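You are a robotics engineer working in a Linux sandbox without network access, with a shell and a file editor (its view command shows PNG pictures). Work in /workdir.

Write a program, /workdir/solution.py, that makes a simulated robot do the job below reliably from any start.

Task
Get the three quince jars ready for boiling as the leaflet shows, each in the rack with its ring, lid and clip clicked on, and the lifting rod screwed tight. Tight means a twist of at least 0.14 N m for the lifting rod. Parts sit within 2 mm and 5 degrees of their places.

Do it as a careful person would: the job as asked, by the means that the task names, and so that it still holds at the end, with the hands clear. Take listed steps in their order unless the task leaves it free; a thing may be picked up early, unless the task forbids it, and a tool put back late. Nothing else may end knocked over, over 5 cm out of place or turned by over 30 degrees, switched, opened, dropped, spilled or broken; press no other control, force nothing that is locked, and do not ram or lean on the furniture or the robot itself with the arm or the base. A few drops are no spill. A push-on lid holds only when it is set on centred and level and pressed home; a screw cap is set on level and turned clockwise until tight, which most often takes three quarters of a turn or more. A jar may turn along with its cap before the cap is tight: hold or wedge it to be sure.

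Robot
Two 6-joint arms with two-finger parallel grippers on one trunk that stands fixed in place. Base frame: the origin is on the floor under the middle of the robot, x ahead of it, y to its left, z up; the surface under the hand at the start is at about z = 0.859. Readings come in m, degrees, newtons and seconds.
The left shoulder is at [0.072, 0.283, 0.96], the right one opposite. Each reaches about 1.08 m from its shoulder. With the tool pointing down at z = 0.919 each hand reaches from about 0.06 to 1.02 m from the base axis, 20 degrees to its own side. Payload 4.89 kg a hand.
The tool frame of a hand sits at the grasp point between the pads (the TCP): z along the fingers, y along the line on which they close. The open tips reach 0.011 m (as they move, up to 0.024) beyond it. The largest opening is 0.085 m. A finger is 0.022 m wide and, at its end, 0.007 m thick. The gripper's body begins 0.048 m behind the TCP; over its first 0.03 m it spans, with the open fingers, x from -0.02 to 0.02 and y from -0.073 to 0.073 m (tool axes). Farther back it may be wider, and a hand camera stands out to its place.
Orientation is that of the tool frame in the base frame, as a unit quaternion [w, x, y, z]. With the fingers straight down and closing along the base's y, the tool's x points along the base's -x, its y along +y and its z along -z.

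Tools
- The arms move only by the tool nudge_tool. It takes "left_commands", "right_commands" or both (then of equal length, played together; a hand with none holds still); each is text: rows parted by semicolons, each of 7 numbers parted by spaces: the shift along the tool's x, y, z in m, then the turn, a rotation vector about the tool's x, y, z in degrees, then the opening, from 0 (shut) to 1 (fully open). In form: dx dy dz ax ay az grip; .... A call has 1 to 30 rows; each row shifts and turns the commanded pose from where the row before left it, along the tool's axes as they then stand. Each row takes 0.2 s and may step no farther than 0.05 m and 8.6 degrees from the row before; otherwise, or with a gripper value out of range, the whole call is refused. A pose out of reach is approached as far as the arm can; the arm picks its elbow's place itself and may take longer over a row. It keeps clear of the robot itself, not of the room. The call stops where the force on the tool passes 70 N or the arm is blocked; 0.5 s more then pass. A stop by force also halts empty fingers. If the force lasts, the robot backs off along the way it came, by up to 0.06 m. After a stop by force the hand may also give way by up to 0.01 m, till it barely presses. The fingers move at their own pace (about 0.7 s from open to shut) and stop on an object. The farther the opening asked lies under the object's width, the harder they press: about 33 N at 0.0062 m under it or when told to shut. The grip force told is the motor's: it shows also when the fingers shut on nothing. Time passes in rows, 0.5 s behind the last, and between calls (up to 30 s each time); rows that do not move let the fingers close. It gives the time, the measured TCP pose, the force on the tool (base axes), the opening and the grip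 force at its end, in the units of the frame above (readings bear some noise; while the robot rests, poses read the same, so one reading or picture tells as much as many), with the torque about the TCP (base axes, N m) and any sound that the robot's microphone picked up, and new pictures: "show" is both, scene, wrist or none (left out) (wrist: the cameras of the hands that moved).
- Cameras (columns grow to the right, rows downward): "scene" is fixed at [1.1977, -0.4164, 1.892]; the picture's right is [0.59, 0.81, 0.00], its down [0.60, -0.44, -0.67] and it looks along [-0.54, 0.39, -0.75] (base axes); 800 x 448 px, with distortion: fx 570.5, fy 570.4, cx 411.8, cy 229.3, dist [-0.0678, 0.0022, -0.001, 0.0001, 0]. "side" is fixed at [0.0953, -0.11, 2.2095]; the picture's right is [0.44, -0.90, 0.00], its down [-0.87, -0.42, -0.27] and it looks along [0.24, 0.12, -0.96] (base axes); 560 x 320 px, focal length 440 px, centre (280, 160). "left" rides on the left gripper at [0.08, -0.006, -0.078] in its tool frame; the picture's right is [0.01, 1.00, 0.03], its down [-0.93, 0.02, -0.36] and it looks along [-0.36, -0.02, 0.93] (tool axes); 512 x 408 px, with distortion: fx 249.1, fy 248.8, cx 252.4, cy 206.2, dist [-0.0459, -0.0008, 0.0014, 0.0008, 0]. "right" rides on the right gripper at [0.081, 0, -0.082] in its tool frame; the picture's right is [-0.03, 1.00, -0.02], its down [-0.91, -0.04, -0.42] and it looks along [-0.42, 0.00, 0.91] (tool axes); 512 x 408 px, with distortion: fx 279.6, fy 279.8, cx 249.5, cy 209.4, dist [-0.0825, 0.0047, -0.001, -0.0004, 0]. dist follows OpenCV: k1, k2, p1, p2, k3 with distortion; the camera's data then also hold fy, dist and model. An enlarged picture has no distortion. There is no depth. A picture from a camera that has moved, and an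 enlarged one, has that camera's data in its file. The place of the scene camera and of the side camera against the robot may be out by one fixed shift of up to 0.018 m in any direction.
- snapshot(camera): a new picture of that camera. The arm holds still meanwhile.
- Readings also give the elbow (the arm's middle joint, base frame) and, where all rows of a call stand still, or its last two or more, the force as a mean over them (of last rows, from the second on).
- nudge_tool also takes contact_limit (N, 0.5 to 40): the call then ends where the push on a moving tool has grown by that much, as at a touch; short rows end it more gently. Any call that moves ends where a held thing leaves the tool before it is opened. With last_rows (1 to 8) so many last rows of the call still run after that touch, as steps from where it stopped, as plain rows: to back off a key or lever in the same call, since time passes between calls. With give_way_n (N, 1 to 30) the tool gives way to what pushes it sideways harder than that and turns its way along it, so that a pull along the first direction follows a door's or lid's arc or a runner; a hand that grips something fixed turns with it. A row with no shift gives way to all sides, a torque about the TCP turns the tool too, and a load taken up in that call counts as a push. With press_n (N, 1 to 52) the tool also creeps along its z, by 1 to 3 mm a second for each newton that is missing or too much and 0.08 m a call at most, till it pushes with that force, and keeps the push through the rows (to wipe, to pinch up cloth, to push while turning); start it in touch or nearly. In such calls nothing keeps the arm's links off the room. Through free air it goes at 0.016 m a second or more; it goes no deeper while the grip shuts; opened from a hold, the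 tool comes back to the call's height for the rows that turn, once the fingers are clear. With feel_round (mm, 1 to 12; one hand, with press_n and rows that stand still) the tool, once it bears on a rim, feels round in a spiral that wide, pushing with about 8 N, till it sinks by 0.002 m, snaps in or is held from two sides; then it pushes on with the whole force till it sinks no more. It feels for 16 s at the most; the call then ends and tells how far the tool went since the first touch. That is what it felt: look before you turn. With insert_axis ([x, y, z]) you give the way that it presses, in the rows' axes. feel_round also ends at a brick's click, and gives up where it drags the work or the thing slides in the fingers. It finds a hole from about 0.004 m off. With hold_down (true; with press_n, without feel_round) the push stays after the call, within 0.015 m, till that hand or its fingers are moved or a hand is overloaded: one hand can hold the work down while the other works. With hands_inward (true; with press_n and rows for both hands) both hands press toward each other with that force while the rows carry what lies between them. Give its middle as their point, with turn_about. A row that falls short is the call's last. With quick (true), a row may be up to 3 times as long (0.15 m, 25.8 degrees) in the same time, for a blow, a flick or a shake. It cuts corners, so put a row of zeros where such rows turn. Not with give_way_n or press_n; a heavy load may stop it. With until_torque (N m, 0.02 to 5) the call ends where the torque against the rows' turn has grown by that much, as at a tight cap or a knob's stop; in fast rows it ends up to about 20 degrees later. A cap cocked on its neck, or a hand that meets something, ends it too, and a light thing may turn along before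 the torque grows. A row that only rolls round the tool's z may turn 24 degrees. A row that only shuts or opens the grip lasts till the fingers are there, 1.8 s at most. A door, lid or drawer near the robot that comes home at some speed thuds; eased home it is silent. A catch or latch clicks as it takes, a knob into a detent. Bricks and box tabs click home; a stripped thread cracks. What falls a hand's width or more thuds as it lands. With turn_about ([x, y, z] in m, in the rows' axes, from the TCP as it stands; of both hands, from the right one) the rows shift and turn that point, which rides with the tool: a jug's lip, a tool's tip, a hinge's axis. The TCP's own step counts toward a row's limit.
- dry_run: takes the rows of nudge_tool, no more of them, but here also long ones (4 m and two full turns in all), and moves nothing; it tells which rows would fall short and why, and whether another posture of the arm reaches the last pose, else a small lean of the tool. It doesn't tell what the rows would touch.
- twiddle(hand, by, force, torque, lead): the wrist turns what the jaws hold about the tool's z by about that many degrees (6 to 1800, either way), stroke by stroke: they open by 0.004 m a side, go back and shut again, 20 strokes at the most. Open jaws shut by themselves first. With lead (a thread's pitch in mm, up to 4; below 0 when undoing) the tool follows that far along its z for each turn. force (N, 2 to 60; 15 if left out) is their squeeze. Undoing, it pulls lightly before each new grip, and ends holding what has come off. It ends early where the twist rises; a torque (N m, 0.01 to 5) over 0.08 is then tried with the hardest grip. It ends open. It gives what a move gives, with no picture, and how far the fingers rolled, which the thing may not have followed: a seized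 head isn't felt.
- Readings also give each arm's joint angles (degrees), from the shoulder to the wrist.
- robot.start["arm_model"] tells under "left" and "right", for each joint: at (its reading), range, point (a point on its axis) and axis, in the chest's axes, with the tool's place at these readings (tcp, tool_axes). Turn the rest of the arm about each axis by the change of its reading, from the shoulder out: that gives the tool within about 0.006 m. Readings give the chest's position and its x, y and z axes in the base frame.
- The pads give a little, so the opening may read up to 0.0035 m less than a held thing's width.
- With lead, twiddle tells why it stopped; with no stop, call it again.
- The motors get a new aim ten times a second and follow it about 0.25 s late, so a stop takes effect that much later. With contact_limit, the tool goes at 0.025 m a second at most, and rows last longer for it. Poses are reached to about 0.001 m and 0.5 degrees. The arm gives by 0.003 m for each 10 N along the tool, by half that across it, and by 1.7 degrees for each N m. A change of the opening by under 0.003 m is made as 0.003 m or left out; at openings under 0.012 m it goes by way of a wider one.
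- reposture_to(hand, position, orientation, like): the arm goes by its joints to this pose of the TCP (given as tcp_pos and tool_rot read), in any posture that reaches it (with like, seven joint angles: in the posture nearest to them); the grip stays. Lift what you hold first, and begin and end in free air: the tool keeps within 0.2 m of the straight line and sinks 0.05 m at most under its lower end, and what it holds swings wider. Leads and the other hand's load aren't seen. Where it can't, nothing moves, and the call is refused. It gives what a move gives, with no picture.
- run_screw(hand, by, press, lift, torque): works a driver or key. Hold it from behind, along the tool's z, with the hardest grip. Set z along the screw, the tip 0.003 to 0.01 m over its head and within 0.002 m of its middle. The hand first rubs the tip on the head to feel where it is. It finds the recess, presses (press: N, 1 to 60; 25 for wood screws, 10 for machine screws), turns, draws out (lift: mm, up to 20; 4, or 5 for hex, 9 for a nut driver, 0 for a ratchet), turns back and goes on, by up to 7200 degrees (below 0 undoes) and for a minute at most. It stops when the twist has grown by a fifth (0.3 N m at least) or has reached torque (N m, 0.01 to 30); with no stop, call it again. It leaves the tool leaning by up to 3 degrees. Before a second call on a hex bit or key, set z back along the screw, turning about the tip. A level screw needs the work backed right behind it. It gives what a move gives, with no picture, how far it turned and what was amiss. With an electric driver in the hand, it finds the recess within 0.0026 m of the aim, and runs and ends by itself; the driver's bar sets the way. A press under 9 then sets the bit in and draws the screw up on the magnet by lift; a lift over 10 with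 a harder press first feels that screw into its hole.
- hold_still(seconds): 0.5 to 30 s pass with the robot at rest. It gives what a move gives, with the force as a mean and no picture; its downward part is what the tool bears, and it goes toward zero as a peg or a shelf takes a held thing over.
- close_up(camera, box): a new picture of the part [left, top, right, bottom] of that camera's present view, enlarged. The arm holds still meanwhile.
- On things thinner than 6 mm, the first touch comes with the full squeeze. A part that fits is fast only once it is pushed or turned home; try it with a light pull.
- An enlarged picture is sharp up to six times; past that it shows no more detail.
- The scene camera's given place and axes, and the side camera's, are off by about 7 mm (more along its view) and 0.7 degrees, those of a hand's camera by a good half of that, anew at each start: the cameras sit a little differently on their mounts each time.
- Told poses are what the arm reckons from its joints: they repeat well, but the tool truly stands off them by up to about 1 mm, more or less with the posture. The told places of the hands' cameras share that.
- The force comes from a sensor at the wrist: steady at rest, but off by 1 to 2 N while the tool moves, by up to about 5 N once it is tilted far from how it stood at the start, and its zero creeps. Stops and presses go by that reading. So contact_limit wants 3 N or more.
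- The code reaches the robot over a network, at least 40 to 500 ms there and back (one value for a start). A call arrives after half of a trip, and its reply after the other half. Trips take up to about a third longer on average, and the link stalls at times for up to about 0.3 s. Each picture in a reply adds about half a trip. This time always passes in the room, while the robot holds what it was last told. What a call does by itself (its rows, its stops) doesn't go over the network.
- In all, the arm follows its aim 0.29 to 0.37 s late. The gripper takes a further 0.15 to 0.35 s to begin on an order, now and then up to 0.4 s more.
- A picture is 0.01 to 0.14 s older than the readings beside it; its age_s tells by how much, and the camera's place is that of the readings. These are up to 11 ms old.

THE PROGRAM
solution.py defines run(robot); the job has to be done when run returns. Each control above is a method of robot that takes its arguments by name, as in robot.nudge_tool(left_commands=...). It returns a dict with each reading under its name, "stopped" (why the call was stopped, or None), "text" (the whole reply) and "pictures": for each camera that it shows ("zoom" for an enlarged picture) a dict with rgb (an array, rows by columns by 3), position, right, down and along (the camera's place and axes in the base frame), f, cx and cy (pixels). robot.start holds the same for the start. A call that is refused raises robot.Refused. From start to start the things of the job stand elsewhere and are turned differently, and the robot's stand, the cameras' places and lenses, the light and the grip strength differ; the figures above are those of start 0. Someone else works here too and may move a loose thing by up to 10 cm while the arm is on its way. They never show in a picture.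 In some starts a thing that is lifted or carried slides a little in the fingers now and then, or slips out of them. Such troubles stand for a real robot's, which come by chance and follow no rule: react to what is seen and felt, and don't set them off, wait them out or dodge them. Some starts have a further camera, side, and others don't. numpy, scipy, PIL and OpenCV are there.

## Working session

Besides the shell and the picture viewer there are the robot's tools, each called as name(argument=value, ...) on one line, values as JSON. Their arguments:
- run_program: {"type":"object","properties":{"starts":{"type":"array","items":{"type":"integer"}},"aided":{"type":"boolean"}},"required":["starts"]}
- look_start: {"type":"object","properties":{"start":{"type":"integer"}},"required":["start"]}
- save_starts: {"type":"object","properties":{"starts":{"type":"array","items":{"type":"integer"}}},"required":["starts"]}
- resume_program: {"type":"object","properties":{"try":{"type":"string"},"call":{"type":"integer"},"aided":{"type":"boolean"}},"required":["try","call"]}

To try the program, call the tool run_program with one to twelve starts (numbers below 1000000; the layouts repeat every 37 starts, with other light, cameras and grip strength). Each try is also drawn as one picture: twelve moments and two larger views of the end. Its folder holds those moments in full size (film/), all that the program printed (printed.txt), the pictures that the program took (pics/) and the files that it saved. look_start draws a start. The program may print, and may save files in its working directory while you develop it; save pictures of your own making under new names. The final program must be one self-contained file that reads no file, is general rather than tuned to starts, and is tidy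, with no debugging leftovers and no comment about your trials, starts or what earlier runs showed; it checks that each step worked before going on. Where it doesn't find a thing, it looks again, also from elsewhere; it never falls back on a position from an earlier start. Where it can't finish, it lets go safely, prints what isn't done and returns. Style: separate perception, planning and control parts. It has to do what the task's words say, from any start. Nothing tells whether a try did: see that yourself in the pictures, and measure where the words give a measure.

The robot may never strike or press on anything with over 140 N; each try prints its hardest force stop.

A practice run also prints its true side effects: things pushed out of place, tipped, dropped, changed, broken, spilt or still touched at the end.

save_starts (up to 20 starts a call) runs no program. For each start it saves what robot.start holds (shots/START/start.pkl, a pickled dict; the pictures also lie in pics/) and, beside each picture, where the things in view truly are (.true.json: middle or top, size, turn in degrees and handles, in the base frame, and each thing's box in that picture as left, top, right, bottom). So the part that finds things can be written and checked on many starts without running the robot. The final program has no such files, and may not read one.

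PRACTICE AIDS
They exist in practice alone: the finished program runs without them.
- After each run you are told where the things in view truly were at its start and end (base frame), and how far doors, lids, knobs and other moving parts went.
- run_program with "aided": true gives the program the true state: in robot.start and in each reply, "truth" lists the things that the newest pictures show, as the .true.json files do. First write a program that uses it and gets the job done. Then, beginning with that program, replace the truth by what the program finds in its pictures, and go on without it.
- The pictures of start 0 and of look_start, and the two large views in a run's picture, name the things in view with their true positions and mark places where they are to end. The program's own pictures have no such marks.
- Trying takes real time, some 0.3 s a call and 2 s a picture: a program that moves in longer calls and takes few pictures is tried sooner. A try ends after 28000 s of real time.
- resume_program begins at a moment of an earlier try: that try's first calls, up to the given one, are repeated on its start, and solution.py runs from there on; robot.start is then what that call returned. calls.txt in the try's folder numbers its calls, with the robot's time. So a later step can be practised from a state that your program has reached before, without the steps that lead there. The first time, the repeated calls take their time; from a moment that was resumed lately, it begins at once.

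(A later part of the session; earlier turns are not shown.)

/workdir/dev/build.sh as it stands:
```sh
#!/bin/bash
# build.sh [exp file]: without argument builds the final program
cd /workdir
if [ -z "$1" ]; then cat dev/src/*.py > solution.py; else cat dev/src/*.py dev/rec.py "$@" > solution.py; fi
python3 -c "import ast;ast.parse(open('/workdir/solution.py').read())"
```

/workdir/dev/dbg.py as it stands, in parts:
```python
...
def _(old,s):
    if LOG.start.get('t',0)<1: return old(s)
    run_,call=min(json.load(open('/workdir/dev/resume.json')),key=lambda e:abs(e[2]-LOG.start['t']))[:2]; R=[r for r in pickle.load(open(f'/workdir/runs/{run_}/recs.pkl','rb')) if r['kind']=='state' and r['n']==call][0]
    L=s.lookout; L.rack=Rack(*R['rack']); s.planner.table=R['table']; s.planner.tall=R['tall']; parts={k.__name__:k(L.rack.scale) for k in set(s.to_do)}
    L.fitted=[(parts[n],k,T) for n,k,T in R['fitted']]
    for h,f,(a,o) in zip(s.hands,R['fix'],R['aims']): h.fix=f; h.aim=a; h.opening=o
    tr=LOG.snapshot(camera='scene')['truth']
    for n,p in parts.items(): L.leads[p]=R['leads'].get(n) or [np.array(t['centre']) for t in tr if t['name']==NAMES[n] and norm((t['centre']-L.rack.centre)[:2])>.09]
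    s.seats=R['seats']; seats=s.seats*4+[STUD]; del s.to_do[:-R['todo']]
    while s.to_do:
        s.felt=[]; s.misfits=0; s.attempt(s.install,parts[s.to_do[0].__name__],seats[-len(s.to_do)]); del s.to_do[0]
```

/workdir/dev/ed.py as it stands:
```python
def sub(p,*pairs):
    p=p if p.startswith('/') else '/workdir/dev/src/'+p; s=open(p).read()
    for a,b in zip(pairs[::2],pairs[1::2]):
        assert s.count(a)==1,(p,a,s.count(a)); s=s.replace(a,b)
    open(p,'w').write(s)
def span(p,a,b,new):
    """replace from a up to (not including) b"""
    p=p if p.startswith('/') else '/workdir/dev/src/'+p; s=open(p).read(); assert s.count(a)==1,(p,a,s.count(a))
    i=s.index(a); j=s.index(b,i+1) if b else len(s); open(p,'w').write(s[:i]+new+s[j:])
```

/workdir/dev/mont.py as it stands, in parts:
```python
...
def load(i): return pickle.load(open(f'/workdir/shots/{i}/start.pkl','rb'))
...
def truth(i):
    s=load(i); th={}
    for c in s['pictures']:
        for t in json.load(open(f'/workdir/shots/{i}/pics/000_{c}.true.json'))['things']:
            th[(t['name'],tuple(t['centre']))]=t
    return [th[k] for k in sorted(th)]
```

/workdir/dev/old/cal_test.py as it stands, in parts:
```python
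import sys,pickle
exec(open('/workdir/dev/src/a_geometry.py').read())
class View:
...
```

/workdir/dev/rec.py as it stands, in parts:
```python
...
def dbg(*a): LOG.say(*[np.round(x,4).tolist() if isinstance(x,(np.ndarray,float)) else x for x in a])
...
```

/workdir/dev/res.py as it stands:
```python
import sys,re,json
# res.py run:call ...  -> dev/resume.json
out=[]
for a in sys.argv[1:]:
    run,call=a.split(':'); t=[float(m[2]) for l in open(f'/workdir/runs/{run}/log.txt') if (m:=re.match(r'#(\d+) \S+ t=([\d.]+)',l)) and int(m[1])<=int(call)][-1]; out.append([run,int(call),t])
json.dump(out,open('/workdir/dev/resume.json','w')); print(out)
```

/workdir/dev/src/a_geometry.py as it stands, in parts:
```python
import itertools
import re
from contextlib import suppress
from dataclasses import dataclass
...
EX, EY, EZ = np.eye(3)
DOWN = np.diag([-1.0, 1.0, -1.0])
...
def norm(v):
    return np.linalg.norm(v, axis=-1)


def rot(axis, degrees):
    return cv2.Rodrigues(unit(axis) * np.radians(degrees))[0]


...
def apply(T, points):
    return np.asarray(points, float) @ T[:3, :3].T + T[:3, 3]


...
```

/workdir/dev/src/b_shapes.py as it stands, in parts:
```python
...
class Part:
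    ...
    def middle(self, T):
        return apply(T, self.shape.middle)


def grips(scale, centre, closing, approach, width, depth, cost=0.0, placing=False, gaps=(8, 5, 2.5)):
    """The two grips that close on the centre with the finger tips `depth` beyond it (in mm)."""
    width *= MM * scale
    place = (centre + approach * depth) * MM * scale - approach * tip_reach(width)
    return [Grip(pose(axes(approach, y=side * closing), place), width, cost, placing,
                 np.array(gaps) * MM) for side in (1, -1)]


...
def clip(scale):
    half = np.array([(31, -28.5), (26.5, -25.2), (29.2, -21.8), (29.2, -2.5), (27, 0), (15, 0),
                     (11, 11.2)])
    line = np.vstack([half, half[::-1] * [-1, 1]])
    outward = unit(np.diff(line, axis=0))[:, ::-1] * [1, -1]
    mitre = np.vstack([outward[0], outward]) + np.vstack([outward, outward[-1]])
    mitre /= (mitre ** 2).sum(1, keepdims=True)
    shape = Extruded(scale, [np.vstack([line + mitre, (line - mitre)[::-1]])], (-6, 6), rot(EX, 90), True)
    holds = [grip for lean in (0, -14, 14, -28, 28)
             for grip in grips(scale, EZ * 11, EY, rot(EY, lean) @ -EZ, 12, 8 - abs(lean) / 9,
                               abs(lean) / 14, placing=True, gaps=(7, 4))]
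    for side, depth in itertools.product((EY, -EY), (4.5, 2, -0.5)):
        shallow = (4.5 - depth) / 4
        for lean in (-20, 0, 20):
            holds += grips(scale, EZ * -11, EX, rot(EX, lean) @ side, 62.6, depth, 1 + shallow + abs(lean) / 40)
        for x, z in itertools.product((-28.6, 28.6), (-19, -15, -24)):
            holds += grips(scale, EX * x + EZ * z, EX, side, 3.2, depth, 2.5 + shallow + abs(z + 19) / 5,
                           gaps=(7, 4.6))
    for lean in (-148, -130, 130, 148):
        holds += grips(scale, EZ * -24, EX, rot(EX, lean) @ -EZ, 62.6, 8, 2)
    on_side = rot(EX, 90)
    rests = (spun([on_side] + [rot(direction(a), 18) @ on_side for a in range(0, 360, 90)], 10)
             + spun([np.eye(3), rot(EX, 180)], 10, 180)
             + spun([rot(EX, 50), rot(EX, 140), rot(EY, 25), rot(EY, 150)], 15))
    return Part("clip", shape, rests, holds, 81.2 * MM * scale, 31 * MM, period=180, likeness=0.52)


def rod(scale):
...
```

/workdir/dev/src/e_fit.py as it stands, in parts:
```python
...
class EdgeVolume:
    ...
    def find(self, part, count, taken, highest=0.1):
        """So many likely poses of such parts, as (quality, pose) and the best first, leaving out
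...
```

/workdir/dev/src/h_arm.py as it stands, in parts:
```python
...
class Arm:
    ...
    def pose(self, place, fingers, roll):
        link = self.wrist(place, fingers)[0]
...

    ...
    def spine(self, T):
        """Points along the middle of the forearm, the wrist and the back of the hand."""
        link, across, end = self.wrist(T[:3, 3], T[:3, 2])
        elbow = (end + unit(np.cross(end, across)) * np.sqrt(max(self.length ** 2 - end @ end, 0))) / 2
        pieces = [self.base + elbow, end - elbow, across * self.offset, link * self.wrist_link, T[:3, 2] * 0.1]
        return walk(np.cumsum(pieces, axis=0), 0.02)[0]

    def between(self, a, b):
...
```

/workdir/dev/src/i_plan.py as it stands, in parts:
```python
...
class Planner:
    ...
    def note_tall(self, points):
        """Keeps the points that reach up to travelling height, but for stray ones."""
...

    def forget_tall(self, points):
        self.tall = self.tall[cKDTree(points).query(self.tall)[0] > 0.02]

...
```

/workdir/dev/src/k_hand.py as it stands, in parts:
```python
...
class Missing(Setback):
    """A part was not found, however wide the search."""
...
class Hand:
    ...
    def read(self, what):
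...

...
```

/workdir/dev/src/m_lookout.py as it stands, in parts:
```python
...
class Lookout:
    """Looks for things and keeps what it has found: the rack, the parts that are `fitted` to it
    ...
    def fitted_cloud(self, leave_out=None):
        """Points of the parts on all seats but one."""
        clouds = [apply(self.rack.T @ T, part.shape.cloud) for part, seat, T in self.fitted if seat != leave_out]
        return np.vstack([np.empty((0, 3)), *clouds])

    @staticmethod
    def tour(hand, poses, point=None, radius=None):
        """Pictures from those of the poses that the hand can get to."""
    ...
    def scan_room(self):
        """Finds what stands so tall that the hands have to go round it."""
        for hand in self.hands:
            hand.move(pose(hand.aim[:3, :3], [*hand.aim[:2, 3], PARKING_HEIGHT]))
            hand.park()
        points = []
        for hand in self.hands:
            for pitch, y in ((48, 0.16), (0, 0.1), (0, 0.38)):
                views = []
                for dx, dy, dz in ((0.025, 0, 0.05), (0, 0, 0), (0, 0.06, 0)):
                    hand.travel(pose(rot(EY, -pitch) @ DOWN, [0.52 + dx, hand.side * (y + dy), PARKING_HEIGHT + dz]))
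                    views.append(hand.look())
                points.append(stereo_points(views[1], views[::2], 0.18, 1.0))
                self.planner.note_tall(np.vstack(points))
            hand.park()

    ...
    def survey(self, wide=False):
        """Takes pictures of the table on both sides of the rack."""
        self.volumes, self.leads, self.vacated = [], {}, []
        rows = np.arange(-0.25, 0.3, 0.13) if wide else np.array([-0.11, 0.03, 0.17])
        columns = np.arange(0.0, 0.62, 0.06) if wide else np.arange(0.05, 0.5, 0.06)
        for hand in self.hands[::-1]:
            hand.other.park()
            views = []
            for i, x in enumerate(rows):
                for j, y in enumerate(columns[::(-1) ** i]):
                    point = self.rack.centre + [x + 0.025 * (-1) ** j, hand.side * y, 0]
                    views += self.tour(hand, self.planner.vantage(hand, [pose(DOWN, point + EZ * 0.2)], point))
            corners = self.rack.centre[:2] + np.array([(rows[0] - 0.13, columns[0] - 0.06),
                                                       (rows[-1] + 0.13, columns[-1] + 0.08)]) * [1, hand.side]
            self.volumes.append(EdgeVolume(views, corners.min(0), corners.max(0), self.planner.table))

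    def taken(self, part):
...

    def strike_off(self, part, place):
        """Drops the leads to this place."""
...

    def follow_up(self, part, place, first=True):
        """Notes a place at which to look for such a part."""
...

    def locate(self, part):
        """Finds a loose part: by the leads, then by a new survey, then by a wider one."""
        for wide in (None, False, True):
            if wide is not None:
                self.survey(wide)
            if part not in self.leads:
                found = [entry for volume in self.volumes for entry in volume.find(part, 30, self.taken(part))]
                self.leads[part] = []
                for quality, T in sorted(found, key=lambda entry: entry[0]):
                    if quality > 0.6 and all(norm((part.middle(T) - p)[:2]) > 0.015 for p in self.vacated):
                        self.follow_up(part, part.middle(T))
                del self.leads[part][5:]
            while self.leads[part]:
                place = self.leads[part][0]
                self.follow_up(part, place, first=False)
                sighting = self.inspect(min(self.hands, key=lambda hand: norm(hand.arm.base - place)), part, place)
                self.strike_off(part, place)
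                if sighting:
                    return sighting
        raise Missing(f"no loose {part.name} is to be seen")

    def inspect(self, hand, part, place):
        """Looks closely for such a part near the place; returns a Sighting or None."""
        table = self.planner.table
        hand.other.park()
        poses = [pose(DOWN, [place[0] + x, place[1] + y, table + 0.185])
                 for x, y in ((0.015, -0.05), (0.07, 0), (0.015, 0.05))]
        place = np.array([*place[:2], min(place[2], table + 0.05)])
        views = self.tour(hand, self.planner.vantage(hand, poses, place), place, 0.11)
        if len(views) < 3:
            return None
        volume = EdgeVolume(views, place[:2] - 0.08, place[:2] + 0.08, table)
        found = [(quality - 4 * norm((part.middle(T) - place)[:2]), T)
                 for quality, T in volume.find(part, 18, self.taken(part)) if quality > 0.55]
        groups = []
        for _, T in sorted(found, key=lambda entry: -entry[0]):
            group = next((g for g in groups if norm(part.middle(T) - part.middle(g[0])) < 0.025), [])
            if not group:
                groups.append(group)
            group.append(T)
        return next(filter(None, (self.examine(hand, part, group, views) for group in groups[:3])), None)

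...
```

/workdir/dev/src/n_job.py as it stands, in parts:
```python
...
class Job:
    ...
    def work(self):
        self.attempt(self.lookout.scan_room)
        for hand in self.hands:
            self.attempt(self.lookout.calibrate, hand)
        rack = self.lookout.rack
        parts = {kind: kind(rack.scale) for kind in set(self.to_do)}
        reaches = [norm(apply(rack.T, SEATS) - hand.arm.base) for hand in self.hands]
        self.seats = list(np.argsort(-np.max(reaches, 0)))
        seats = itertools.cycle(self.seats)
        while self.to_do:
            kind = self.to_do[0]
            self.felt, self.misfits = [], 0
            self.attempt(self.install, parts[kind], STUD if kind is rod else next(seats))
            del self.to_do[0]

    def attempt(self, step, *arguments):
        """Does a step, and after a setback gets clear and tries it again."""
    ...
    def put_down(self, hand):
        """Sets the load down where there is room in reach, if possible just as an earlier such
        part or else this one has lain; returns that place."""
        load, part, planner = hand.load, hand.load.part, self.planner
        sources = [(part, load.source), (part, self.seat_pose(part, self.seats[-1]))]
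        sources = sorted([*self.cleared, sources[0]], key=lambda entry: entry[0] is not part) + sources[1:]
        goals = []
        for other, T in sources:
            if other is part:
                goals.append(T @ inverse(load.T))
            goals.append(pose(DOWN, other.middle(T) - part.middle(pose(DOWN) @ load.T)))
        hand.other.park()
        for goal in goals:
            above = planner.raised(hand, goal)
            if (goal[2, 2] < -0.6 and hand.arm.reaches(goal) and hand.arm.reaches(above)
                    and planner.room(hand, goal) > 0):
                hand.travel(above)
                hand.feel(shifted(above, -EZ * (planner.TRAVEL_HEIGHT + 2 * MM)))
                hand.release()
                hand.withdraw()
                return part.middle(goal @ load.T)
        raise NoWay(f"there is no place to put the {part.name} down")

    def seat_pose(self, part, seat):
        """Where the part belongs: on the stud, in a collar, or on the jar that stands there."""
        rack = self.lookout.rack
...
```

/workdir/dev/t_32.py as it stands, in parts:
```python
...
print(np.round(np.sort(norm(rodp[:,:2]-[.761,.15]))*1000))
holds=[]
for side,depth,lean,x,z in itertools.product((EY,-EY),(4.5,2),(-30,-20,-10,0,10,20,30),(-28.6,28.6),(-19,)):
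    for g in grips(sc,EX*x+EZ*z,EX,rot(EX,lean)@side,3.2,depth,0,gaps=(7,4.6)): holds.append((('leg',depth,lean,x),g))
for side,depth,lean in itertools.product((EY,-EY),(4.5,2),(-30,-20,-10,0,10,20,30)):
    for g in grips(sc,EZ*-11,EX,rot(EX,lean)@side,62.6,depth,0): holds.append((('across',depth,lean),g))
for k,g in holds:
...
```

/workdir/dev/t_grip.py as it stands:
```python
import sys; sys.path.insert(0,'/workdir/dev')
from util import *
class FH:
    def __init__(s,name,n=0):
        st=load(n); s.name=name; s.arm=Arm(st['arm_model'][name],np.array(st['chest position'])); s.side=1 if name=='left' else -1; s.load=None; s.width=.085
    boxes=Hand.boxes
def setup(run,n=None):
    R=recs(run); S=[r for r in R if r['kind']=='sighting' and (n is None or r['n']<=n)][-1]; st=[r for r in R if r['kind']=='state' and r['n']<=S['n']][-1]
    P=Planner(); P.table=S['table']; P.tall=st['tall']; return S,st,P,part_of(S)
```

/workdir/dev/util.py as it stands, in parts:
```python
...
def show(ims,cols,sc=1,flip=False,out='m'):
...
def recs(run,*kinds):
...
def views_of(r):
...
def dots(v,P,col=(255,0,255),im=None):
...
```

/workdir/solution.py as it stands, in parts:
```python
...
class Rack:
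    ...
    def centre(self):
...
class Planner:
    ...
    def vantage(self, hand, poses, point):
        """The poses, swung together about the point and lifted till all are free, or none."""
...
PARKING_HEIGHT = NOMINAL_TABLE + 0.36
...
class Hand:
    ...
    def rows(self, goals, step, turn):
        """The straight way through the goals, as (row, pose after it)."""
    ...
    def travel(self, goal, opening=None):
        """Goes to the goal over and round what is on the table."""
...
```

```bash
cd /workdir && cat > dev/t_32b.py <<'E'
import sys; sys.path.insert(0,'/workdir/dev')
from t_grip import *
for r in recs('028_start32','sighting')[-12::4]:
    O=r['obstacles']; k=(norm(O[:,:2]-[.761,.15])<.06); print(r['n'],k.sum(),np.histogram(O[k,2]-r['table'],np.arange(0,.2,.02))[0], [np.round(v['T'][:3,3],3).tolist() for v in r['views'][:3]])
    hi=O[k&(O[:,2]>r['table']+.115)]; print(np.round(np.sort(norm(hi[:,:2]-[.761,.15]))*1000)[::4])
S,st,P,part=setup('028_start32')
vs=views_of(S); O=S['obstacles']
show([dots(v,O[O[:,2]>P.table+.03],(0,255,255),dots(v,P.tall)) for v in vs[:3]],3,1)
E
python3 dev/t_32b.py
```

```text
427 147 [147   0   0   0   0   0   0   0   0] [[0.723, 0.12, 1.11], [0.777, 0.17, 1.118], [0.723, 0.22, 1.105]]
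[]
467 147 [147   0   0   0   0   0   0   0   0] [[0.723, 0.122, 1.112], [0.777, 0.171, 1.117], [0.723, 0.221, 1.106]]
[]
508 151 [151   0   0   0   0   0   0   0   0] [[0.723, 0.122, 1.111], [0.777, 0.172, 1.118], [0.723, 0.222, 1.105]]
[]
```

View /workdir/view/m.png

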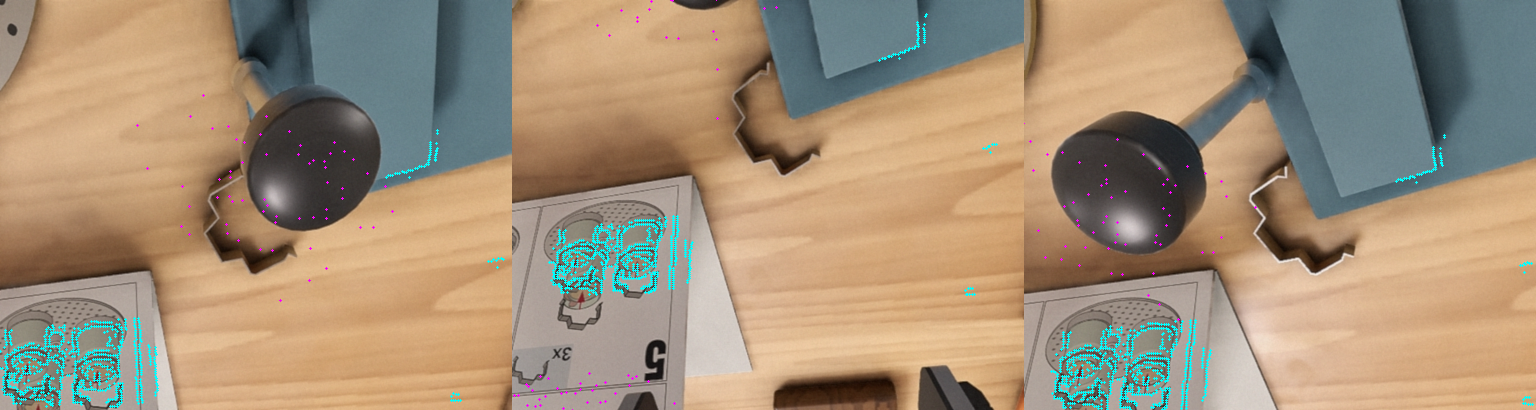

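```bash
cd /workdir && cat > dev/t_32c.py <<'E'
import sys; sys.path.insert(0,'/workdir/dev')
src=open('/workdir/dev/t_32.py').read()
src=src.replace("holds=[]\n","""holds=[]
tr=[t for t in truth(32) if t['name']=='lifting rod'][0]; print(tr)
rd=rod(sc); C=apply(pose(p=np.array(tr['centre'])-rd.shape.middle),rd.shape.cloud)
P.tall=P.tall[cKDTree(C).query(P.tall)[0]>.03]; P.note_tall(np.vstack([P.tall,C]))
""",1)
exec(src)
E
python3 dev/t_32c.py | cut -c1-220; grep -n "rod" runs/028_start32/printed.txt | head; tail -5 runs/028_start32/log.txt | cut -c1-200
```

```text
[0.836 0.148 0.858] x [0.902 0.431 0.004] z [ 0.431 -0.902 -0.   ] 0.8530586046299218
60 [0.745 0.108 0.974] [0.801 0.174 1.008]
[ 0.  1.  4.  4.  4.  7.  7.  7.  8.  9. 10. 10. 11. 11. 11. 11. 13. 13. 13. 13. 14. 14. 14. 14. 15. 15. 16. 17. 18. 18. 19. 19. 20. 20. 20. 21. 21. 21. 21.
 22. 22. 23. 23. 23. 23. 24. 24. 25. 25. 27. 28. 29. 30. 31. 32. 34. 37. 40. 41. 43.]
{'name': 'lifting rod', 'centre': [0.761, 0.15, 0.933], 'size': [0.03, 0.03, 0.138], 'yaw': 9.0, 'tilt': 0, 'foot_top_z': [0.864, 1.002], 'box': [265, 197, 278, 234]}
('leg', 4.5, -30, 28.6) reach True True True roll -61 obs 9.8 tall 20.1 table -0.1
('leg', 4.5, -30, 28.6) reach True True True roll 119 obs 9.8 tall 20.1 table -0.1
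('leg', 4.5, -20, 28.6) reach True True True roll -60 obs 10.0 tall 11.9 table 1.4
('leg', 4.5, -20, 28.6) reach True True True roll 120 obs 10.0 tall 11.9 table 1.4
('leg', 4.5, -10, 28.6) reach True True True roll -58 obs 10.2 tall 11.8 table 3.0
('leg', 4.5, -10, 28.6) reach True True True roll 122 obs 10.2 tall 11.8 table 3.0
('leg', 4.5, 0, 28.6) reach True True True roll -56 obs 10.4 tall 12.7 table 4.9
('leg', 4.5, 0, 28.6) reach True True True roll 124 obs 10.4 tall 12.7 table 4.9
('leg', 4.5, 10, 28.6) reach True False False roll -53 obs 10.4 tall 15.8 table 3.0
('leg', 4.5, 20, -28.6) reach True False False roll -47 obs -0.2 tall 3.4 table 1.1
('leg', 4.5, 20, 28.6) reach False False False roll -50 obs 8.7 tall 8.8 table 1.4
('leg', 4.5, 30, -28.6) reach False False False roll -43 obs -0.2 tall 3.4 table -0.3
('leg', 4.5, 30, -28.6) reach False False False roll 137 obs -0.7 tall 12.6 table -0.3
('leg', 2, -30, 28.6) reach True True True roll -61 obs 9.8 tall 20.1 table 2.0
('leg', 2, -30, 28.6) reach True True True roll 119 obs 9.8 tall 20.1 table 2.0
('leg', 2, -20, 28.6) reach True True True roll -60 obs 10.0 tall 11.9 table 3.6
('leg', 2, -20, 28.6) reach True True True roll 120 obs 10.0 tall 11.9 table 3.6
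('leg', 2, -10, 28.6) reach True True True roll -59 obs 10.2 tall 11.8 table 5.4
('leg', 2, -10, 28.6) reach True True True roll 121 obs 10.2 tall 11.8 table 5.4
('leg', 2, 0, 28.6) reach True True True roll -56 obs 10.4 tall 12.7 table 7.2
('leg', 2, 0, 28.6) reach True True True roll 124 obs 10.4 tall 12.7 table 7.2
('leg', 2, 10, 28.6) reach True False False roll -53 obs 10.6 tall 15.8 table 5.4
('leg', 2, 20, -28.6) reach True False False roll -47 obs -0.2 tall 3.4 table 3.4
('leg', 2, 20, 28.6) reach False False False roll -49 obs 9.9 tall 9.5 table 3.6
('leg', 2, 30, -28.6) reach False False False roll -43 obs 1.0 tall 3.4 table 1.8
('leg', 2, 30, -28.6) reach False False False roll 137 obs 0.3 tall 12.6 table 1.8
('across', 4.5, -30) reach True True True roll -59 obs 13.9 tall 1.5 table -0.1
('across', 4.5, -30) reach True True True roll 121 obs 13.9 tall 1.5 table -0.1
('across', 4.5, 10) reach True True True roll -52 obs 15.5 tall 12.3 table 2.9
('across', 4.5, 10) reach True True True roll 128 obs 11.1 tall 7.6 table 2.9
('across', 4.5, 20) reach True False False roll -48 obs 1.2 tall 7.8 table 1.3
('across', 2, -30) reach True True True roll -59 obs 13.9 tall 1.5 table 1.9
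('across', 2, -30) reach True True True roll 121 obs 13.9 tall 1.5 table 1.9
('across', 2, 10) reach True True True roll -52 obs 15.5 tall 12.3 table 5.3
('across', 2, 10) reach True True True roll 128 obs 13.5 tall 7.6 table 5.3
('across', 2, 20) reach True False False roll -48 obs 3.3 tall 7.8 table 3.5
16:Not fitted: clip, rod
#538 [1525s] t=None close_up {'camera': 'left', 'box': [187, 171, 305, 265]}
== seen clip score 0.66 [0.55, 0.53, 0.62, 0.65, 0.72] col 1.00 at [0.836, 0.148, 0.858] tilt 90 yaw 26 ERR [-0.5, 1.0, -0.7] true tilt 90 yaw 25
!! SETBACK there is no room to grip the clip
!! SETBACK too many tries have failed
#539 [1531s] t=1562.5 nudge_tool {'left_commands': 14} p=[0.4219, 0.4214, 1.2197] F=[0.8, -0.3, 0.1] M=[0.03, 0.14, -0.01] w=0.0848 ff=0.1
```

```bash
cd /workdir && cp -r dev/src dev/old/src028 && python3 - <<'E'
import sys; sys.path.insert(0,'dev')
from ed import *
print(open('dev/ed.py').read())
E
grep -n "pin_down\|leads_to" dev/src/*.py dev/dbg.py
```

```text
def sub(p,*pairs):
    p=p if p.startswith('/') else '/workdir/dev/src/'+p; s=open(p).read()
    for a,b in zip(pairs[::2],pairs[1::2]):
        assert s.count(a)==1,(p,a,s.count(a)); s=s.replace(a,b)
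    open(p,'w').write(s)
def span(p,a,b,new):
    """replace from a up to (not including) b"""
    p=p if p.startswith('/') else '/workdir/dev/src/'+p; s=open(p).read(); assert s.count(a)==1,(p,a,s.count(a))
    i=s.index(a); j=s.index(b,i+1) if b else len(s); open(p,'w').write(s[:i]+new+s[j:])
```

```bash
cd /workdir && python3 - <<'E'
import sys; sys.path.insert(0,'dev')
from ed import *
span('m_lookout.py','    def locate(self, part):','    def inspect(self','''    def leads_to(self, part):
        """The places at which to look for such a part, the likeliest first."""
        if part not in self.leads:
            found = [entry for volume in self.volumes for entry in volume.find(part, 30, self.taken(part))]
            self.leads[part] = []
            for quality, T in sorted(found, key=lambda entry: entry[0]):
                if quality > 0.6 and all(norm((part.middle(T) - p)[:2]) > 0.015 for p in self.vacated):
                    self.follow_up(part, part.middle(T))
            del self.leads[part][5:]
        return self.leads[part]

    def locate(self, part):
        """Finds a loose part: by the leads, then by a new survey, then by a wider one."""
        for wide in (None, False, True):
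            if wide is not None:
                self.survey(wide)
            while self.leads_to(part):
                place = self.leads[part][0]
                self.follow_up(part, place, first=False)
                sighting = self.inspect(min(self.hands, key=lambda hand: norm(hand.arm.base - place)), part, place)
                self.strike_off(part, place)
                if sighting:
                    return sighting
        raise Missing(f"no loose {part.name} is to be seen")

    def pin_down(self, part):
        """If the part stands on end, its exact shape replaces the tall points seen on it."""
        if any(lead[2] > self.planner.table + 0.06 for lead in self.leads_to(part)[:1]):
            T = self.locate(part).T
            self.follow_up(part, part.middle(T))
            self.planner.note_tall(np.vstack([self.planner.tall, apply(T, part.shape.cloud)]))

''')
sub('i_plan.py','query(self.tall)[0] > 0.02]','query(self.tall)[0] > 0.03]')
sub('n_job.py','''        reaches = [norm(''','''        self.attempt(self.lookout.survey)
        self.attempt(self.lookout.pin_down, parts[rod])
        reaches = [norm(''',
'''        sources = [(part, load.source), (part, self.seat_pose(part, self.seats[-1]))]
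        sources = sorted([*self.cleared, sources[0]], key=lambda entry: entry[0] is not part) + sources[1:]
''','''        sources = sorted([*self.cleared, (part, load.source)], key=lambda entry: entry[0] is not part)
        sources.append((part, self.seat_pose(part, self.seats[-1])))
''')
sub('b_shapes.py','''        for x, z in itertools.product((-28.6, 28.6), (-19, -15, -24)):
            holds += grips(scale, EX * x + EZ * z, EX, side, 3.2, depth, 2.5 + shallow + abs(z + 19) / 5,
                           gaps=(7, 4.6))
''','''        for x, z, lean in itertools.product((-28.6, 28.6), (-19, -15, -24), (0, -30, 30)):
            holds += grips(scale, EX * x + EZ * z, EX, rot(EX, lean) @ side, 3.2, depth,
                           2.5 + shallow + abs(z + 19) / 5 + abs(lean) / 30, gaps=(7, 4.6))
''')
sub('/workdir/dev/dbg.py',"    s.seats=R['seats']; seats=","    s.attempt(L.pin_down,parts['rod'])\n    s.seats=R['seats']; seats=")
E
python3 dev/res.py 026_start32:724 027_start19:615; dev/build.sh dev/dbg.py; grep -n "call 724\|call 615" runs/026_start32/log.txt runs/027_start19/log.txt; head -3 runs/026_start32/calls.txt; ls runs/028_start32
```

```text
[['026_start32', 724, 1196.0], ['027_start19', 615, 1063.3]]
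runs/026_start32/log.txt:910:== clip 2 call 724 cpu 206
runs/027_start19/log.txt:798:== clip 1 call 615 cpu 161
1 1.1 s nudge_tool
2 3.9 s nudge_tool
3 5.3 s nudge_tool
calls.txt
film
film.png
log.txt
pics
printed.txt
recs.pkl
solution.py
```

resume_program(try="026_start32", call=724, aided=true)

```text
start 32: the program ran to its end; ended at 1743 s after 184 calls; force stops 0; side effects: none; picture: runs/029_start32/film.png
truly, at the start (base frame, m): bottling rack middle [0.683, -0.018, 0.867], turned -82.0 degrees; bottling jar middle [0.55, 0.347, 0.899], turned -80.0 degrees; rubber ring middle [0.762, -0.182, 0.875], turned 7.0 degrees; glass lid middle [0.568, -0.222, 0.872], turned -110.0 degrees; bottling jar middle [0.563, 0.193, 0.899], turned -41.0 degrees; rubber ring middle [0.764, -0.272, 0.875], turned 180.0 degrees; glass lid middle [0.688, -0.284, 0.872], turned -124.0 degrees; bottling jar middle [0.755, 0.402, 0.899], turned -70.0 degrees; rubber ring middle [0.764, -0.358, 0.875], turned 4.0 degrees; glass lid middle [0.686, -0.357, 0.872], turned 70.0 degrees; spring clip middle [0.808, 0.233, 0.87], turned 134.0 degrees; spring clip middle [0.714, 0.272, 0.87], turned -41.0 degrees; spring clip middle [0.836, 0.147, 0.859], turned 25.0 degrees; lifting rod middle [0.761, 0.15, 0.933], turned 9.0 degrees; bottling rack left board middle [0.673, 0.262, 0.873], turned -79.0 degrees; bottling rack right board middle [0.699, -0.272, 0.863], turned -89.0 degrees
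truly, at the end (base frame, m): bottling rack middle [0.683, -0.018, 0.867], turned -82.0 degrees; bottling jar middle [0.664, -0.068, 0.895], turned -102.0 degrees; rubber ring middle [0.655, 0.026, 0.923], turned 7.0 degrees; glass lid middle [0.734, -0.01, 0.931], turned -93.0 degrees; bottling jar middle [0.65, 0.025, 0.895], turned -64.0 degrees; rubber ring middle [0.739, -0.01, 0.923], turned 7.0 degrees; glass lid middle [0.65, 0.025, 0.931], turned -84.0 degrees; bottling jar middle [0.734, -0.01, 0.895], turned -92.0 degrees; rubber ring middle [0.669, -0.067, 0.923], turned 9.0 degrees; glass lid middle [0.663, -0.068, 0.931], turned 73.0 degrees; spring clip middle [0.664, -0.068, 0.931], turned 98.0 degrees; spring clip middle [0.734, -0.01, 0.931], turned 99.0 degrees; spring clip middle [0.65, 0.025, 0.931], turned 98.0 degrees; lifting rod middle [0.683, -0.018, 0.941], turned -6.0 degrees
All three jars are closed in the rack, and the lifting rod is tight.
```

resume_program(try="027_start19", call=615, aided=true)

```text
start 19: the program ran to its end; ended at 1757 s after 245 calls; force stops 0; side effects: none; picture: runs/030_start19/film.png
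truly, at the start (base frame, m): bottling rack middle [0.49, -0.056, 0.877], turned 10.0 degrees; bottling jar middle [0.371, 0.286, 0.898], turned -147.0 degrees; rubber ring middle [0.548, -0.227, 0.883], turned 166.0 degrees; glass lid middle [0.433, -0.45, 0.881], turned 27.0 degrees; bottling jar middle [0.524, 0.329, 0.909], turned 126.0 degrees; rubber ring middle [0.535, -0.318, 0.883], turned 175.0 degrees; glass lid middle [0.326, -0.381, 0.881], turned 2.0 degrees; bottling jar middle [0.675, 0.238, 0.909], turned -150.0 degrees; rubber ring middle [0.529, -0.412, 0.883], turned -4.0 degrees; glass lid middle [0.402, -0.31, 0.881], turned 163.0 degrees; spring clip middle [0.45, 0.199, 0.88], turned 161.0 degrees; spring clip middle [0.571, 0.205, 0.88], turned -29.0 degrees; spring clip middle [0.588, 0.293, 0.88], turned -73.0 degrees; lifting rod middle [0.375, 0.188, 0.88], turned 145.0 degrees; hazelnut cup middle [0.648, -0.516, 0.9], turned -123.0 degrees; bottling rack right board middle [0.473, -0.314, 0.872], turned -94.0 degrees
truly, at the end (base frame, m): bottling rack middle [0.49, -0.056, 0.877], turned 10.0 degrees; bottling jar middle [0.449, -0.09, 0.906], turned 177.0 degrees; rubber ring middle [0.48, 0.002, 0.933], turned 100.0 degrees; glass lid middle [0.482, -0.003, 0.942], turned 87.0 degrees; bottling jar middle [0.541, -0.075, 0.906], turned 90.0 degrees; rubber ring middle [0.448, -0.084, 0.933], turned 99.0 degrees; glass lid middle [0.449, -0.09, 0.942], turned 42.0 degrees; bottling jar middle [0.481, -0.003, 0.906], turned 180.0 degrees; rubber ring middle [0.54, -0.069, 0.933], turned 99.0 degrees; glass lid middle [0.541, -0.076, 0.942], turned -178.0 degrees; spring clip middle [0.481, -0.003, 0.941], turned 10.0 degrees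; spring clip middle [0.541, -0.075, 0.941], turned 10.0 degrees; spring clip middle [0.449, -0.09, 0.941], turned 10.0 degrees; lifting rod middle [0.49, -0.056, 0.952], turned -109.0 degrees; bottling rack right board middle [0.473, -0.314, 0.872], turned -94.0 degrees; hazelnut cup middle [0.648, -0.516, 0.9], turned -123.0 degrees
Trying again: the clip could not be reached.
All three jars are closed in the rack, and the lifting rod is tight.
```

```bash
cd /workdir; dev/build.sh && awk 'length>110{print FILENAME":"FNR": "length}' solution.py; awk 'length>100' solution.py | wc -l; cat dev/src/d_rack.py
```

```text
solution.py:355: 112
solution.py:979: 111
solution.py:1434: 113
solution.py:1457: 117
solution.py:1507: 111
solution.py:1509: 111
solution.py:1543: 115
65
# ======================================================================================
# Perception: the rack, whose grid of holes also calibrates the hand cameras
# ======================================================================================

@dataclass
class Rack:
    """T lies in the middle of the plate's top face; `filled` lists the seats with a jar."""

    T: np.ndarray
    scale: float
    filled: tuple = ()

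    @property
    def centre(self):
        return self.T[:3, 3]

    @property
    def table(self):
        return self.T[2, 3] - PLATE_HEIGHT * self.scale

    def sight_gaps(self, eye):
        """How far the line of sight to each hole stays from the collars and jars."""
        sight = apply(inverse(self.T), eye) / self.scale - RACK_HOLES
        heights = np.r_[np.linspace(0, COLLAR_HEIGHT, 5), np.linspace(25, 80, 6) * MM]
        through = RACK_HOLES[:, :2] + sight[:, :2] / sight[:, 2:] * heights[:, None, None]
        reach = norm(through[:, :, None] - SEATS[:, :2])
        collars = np.abs(reach[:5] - 29.3 * MM).min((0, 2)) - 1.7 * MM
        return np.minimum(collars, reach[..., list(self.filled)].min((0, 2), initial=1) - 27 * MM)


def dark_dots(view, radius_px):
    """Centres of the round dark spots of about this radius."""
    level = np.log(view.rgb.astype(np.float32).mean(2) + 12)
    r = cv2.GaussianBlur(level, (0, 0), radius_px) - cv2.GaussianBlur(level, (0, 0), radius_px / 2)
    peak = (r == cv2.dilate(r, np.ones((5, 5)))) & (r > 0.06)
    y, x = np.array(np.nonzero(peak[2:-2, 2:-2])) + 2
    gx, gy = (r[y, x + 1] - r[y, x - 1]) / 2, (r[y + 1, x] - r[y - 1, x]) / 2
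    xx, yy = r[y, x + 1] + r[y, x - 1] - 2 * r[y, x], r[y + 1, x] + r[y - 1, x] - 2 * r[y, x]
    xy = (r[y + 1, x + 1] + r[y - 1, x - 1] - r[y + 1, x - 1] - r[y - 1, x + 1]) / 4
    det = np.maximum(xx * yy - xy * xy, 1e-12)
    centres = np.c_[x - (yy * gx - xy * gy) / det, y - (xx * gy - xy * gx) / det]
    return centres[det > 0.17 * (xx + yy) ** 2]


def lattice_members(points, pitch):
    """Indices of the biggest patch of points that have square-grid neighbours."""
    gap, near = cKDTree(points).query(points, 5)
    step = points[near[:, 1:]] - points[:, None]
    good = np.abs(gap[:, 1:] / pitch - 1) < 0.16
    square = np.abs((np.exp(4j * np.arctan2(step[..., 1], step[..., 0])) * good).sum(1))
    members = np.nonzero(square > 1.9)[0]
    if len(members) < 12:
        return members
    patches = cKDTree(points[members]).query_ball_point(points[members], 8 * pitch)
    return members[max(patches, key=len)]


def spot_rack(view, z, filled=()):
    """The rack as it appears in one view if its plate is at height z, or None."""
    pixel = view.pixel_size(view.on_plane(view.size / 2, z))
    dots = dark_dots(view, max(2.4 * MM / pixel, 1.5))
    if len(dots) < 25:
        return None
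    points = view.on_plane(dots, z)[:, :2]
    patch = points[lattice_members(points, 0.965 * HOLE_PITCH)]
    if len(patch) < 20:
        return None
    middle = patch.mean(0)
    turns, pitches = np.meshgrid(np.arange(0, 90, 0.5), np.arange(0.82, 1.12, 0.005) * HOLE_PITCH)
    waves = [np.exp(2j * np.pi * (direction(turns + a)[..., :2] / pitches[..., None])
                    @ (patch - middle).T).mean(-1) for a in (0, 90)]
    best = np.unravel_index(np.argmax(np.abs(waves[0]) + np.abs(waves[1])), turns.shape)
    turn, pitch = turns[best], pitches[best]
    frame = rot(EZ, turn)[:2, :2]
    origin = middle + frame @ [np.angle(w[best]) for w in waves] * pitch / (2 * np.pi)
    grid = (points - origin) @ frame / pitch
    grid = grid[(norm(grid - np.round(grid)) < 0.2) & (np.abs(grid).max(1) < 15)]
    seen = np.zeros((32, 32), bool)
    seen[tuple(np.round(grid).astype(int).T)] = True
    ranked = [(10, None), (10, None)]
    for i, j, quarter in itertools.product(range(-5, 6), range(-5, 6), range(4)):
        cells = (RACK_HOLES / HOLE_PITCH @ rot(EZ, 90 * quarter).T)[:, :2] + [i, j]
        found = seen[tuple(np.round(cells).astype(int).T)]
        T = pose(rot(EZ, turn + 90 * quarter), [*(origin + frame @ [i, j] * pitch), z])
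        if found.sum() > 0.5 * len(patch):
            rack = Rack(T, pitch / HOLE_PITCH, filled)
            gaps = rack.sight_gaps(view.eye)
            ranked.append(((found & (gaps > -0.5 * MM)).sum() - (~found & (gaps > 2 * MM)).sum(), rack))
    ranked.sort(key=lambda entry: -entry[0])
    return ranked[0][1] if ranked[0][0] > ranked[1][0] + 7 else None


def match_holes(view, rack):
    """Pairs the holes of a rack that stands about there with the spots in the picture."""
    holes = RACK_HOLES[rack.sight_gaps(view.eye) > 2 * MM]
    pixel = view.pixel_size(rack.centre)
    dots = dark_dots(view, max(2.4 * MM / pixel, 1.5))
    if len(dots) < 8:
        return holes[:0], dots[:0]
    expected = view.project(apply(rack.T, holes * rack.scale))
    gap, nearest = cKDTree(dots).query(expected)
    keep = gap < 4.5 * MM / pixel
    for limit in (2.0, 1.0, 0.6):
        if keep.sum() < 8:
            return holes[:0], dots[:0]
        basis = np.c_[expected, np.ones(len(expected))]
        trend = np.linalg.lstsq(basis[keep], dots[nearest[keep]], rcond=None)[0]
        gap, nearest = cKDTree(dots).query(basis @ trend)
        keep = gap < limit * MM / pixel
    return holes[keep], dots[nearest[keep]]


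def fit_rack(views, guesses, rack, calibrating):
    """Fits the level rack to the holes in the views, and with it, when calibrating, its scale
    and the correction of the camera. Returns the rack, that correction and the views that fit."""
    sightings = [(view, *match_holes(view, guess)) for view, guess in zip(views, guesses) if guess]
    sightings = [entry for entry in sightings if len(entry[1]) >= 8]
    if not sightings:
        return rack, np.eye(4), 0

    def unpack(x):
        x = np.r_[x, np.zeros(11 - len(x))]
        T = rack.T @ small_pose([*x[:3], 0, 0, x[3]])
        return Rack(T, rack.scale + x[4], rack.filled), small_pose(x[5:])

    def misses(x):
        fitted, fix = unpack(x)
        return [(view.project(apply(fitted.T, holes * fitted.scale), view.T @ fix) - dots)
                * view.pixel_size(rack.centre) / MM for view, holes, dots in sightings]

    x = least_squares(lambda x: np.r_[np.concatenate(misses(x)).ravel(), x[5:] / 0.03],
                      np.zeros(11 if calibrating else 4), loss="soft_l1", f_scale=0.3,
                      x_scale="jac").x
    return *unpack(x), sum(np.median(norm(miss)) < 1.0 for miss in misses(x))


def refit_rack(view, guess, known):
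    """The rack of known size as this view has it near the guess, or None."""
    rack, _, fitting = fit_rack([view], [guess], Rack(guess.T, known.scale, known.filled), False)
    return rack if fitting else None


def calibrate(views, z):
    """The rack and the correction of the camera that took these views of it, or None."""
    guesses = [spot_rack(view, z) for view in views]
    if sum(guess is not None for guess in guesses) < 3:
        return None
    rack, fix, _ = fit_rack(views, guesses, next(guess for guess in guesses if guess), True)
    for view in views:
        view.T = view.T @ fix
    rack, finer, fitting = fit_rack(views, [rack] * len(views), rack, True)
    return (rack, fix @ finer) if fitting >= max(len(views) - 1, 4) else None
```

```bash
cd /workdir && python3 - <<'E'
import sys; sys.path.insert(0,'dev')
from ed import *
sub('a_geometry.py','import itertools\nimport re\n','''"""Gets three quince jars ready for boiling, in the leaflet's order: the jars into the rack,
then their rings, lids and clips, and last the lifting rod, screwed tight.

The file has five parts: geometry, the shapes of the hand and the parts, perception (from the
hand cameras), planning (grips and ways) and control (the hands, the lookout and the job).
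"""

import itertools
import re
''')
sub('b_shapes.py','''            holds += grips(scale, EZ * -11, EX, rot(EX, lean) @ side, 62.6, depth, 1 + shallow + abs(lean) / 40)
''','''            holds += grips(scale, EZ * -11, EX, rot(EX, lean) @ side, 62.6, depth,
                           1 + shallow + abs(lean) / 40)
''')
sub('m_lookout.py','''                    hand.travel(pose(rot(EY, -pitch) @ DOWN, [0.52 + dx, hand.side * (y + dy), PARKING_HEIGHT + dz]))
''','''                    place = [0.52 + dx, hand.side * (y + dy), PARKING_HEIGHT + dz]
                    hand.travel(pose(rot(EY, -pitch) @ DOWN, place))
''','''                sighting = self.inspect(min(self.hands, key=lambda hand: norm(hand.arm.base - place)), part, place)
''','''                nearer = min(self.hands, key=lambda hand: norm(hand.arm.base - place))
                sighting = self.inspect(nearer, part, place)
''','''        clouds = [apply(self.rack.T @ T, part.shape.cloud) for part, seat, T in self.fitted if seat != leave_out]
''','''        clouds = [apply(self.rack.T @ T, part.shape.cloud)
                  for part, seat, T in self.fitted if seat != leave_out]
''','''            found = [entry for volume in self.volumes for entry in volume.find(part, 30, self.taken(part))]
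''','''            found = [entry for volume in self.volumes
                     for entry in volume.find(part, 30, self.taken(part))]
''','''                    views += self.tour(hand, self.planner.vantage(hand, [pose(DOWN, point + EZ * 0.2)], point))
            corners = self.rack.centre[:2] + np.array([(rows[0] - 0.13, columns[0] - 0.06),
                                                       (rows[-1] + 0.13, columns[-1] + 0.08)]) * [1, hand.side]
''','''                    over = self.planner.vantage(hand, [pose(DOWN, point + EZ * 0.2)], point)
                    views += self.tour(hand, over)
            spread = np.array([(rows[0] - 0.13, columns[0] - 0.06), (rows[-1] + 0.13, columns[-1] + 0.08)])
            corners = self.rack.centre[:2] + spread * [1, hand.side]
''')
sub('h_arm.py','''        pieces = [self.base + elbow, end - elbow, across * self.offset, link * self.wrist_link, T[:3, 2] * 0.1]
''','''        pieces = [self.base + elbow, end - elbow, across * self.offset, link * self.wrist_link,
                  T[:3, 2] * 0.1]
''')
E
dev/build.sh && awk 'length>110{print FILENAME":"FNR": "length}' solution.py; python3 -c "import solution"; grep -n -B3 -A1 '^# ====.*$' solution.py | grep -c . ; cp -r dev/src dev/old/src031
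```

```text
71
```

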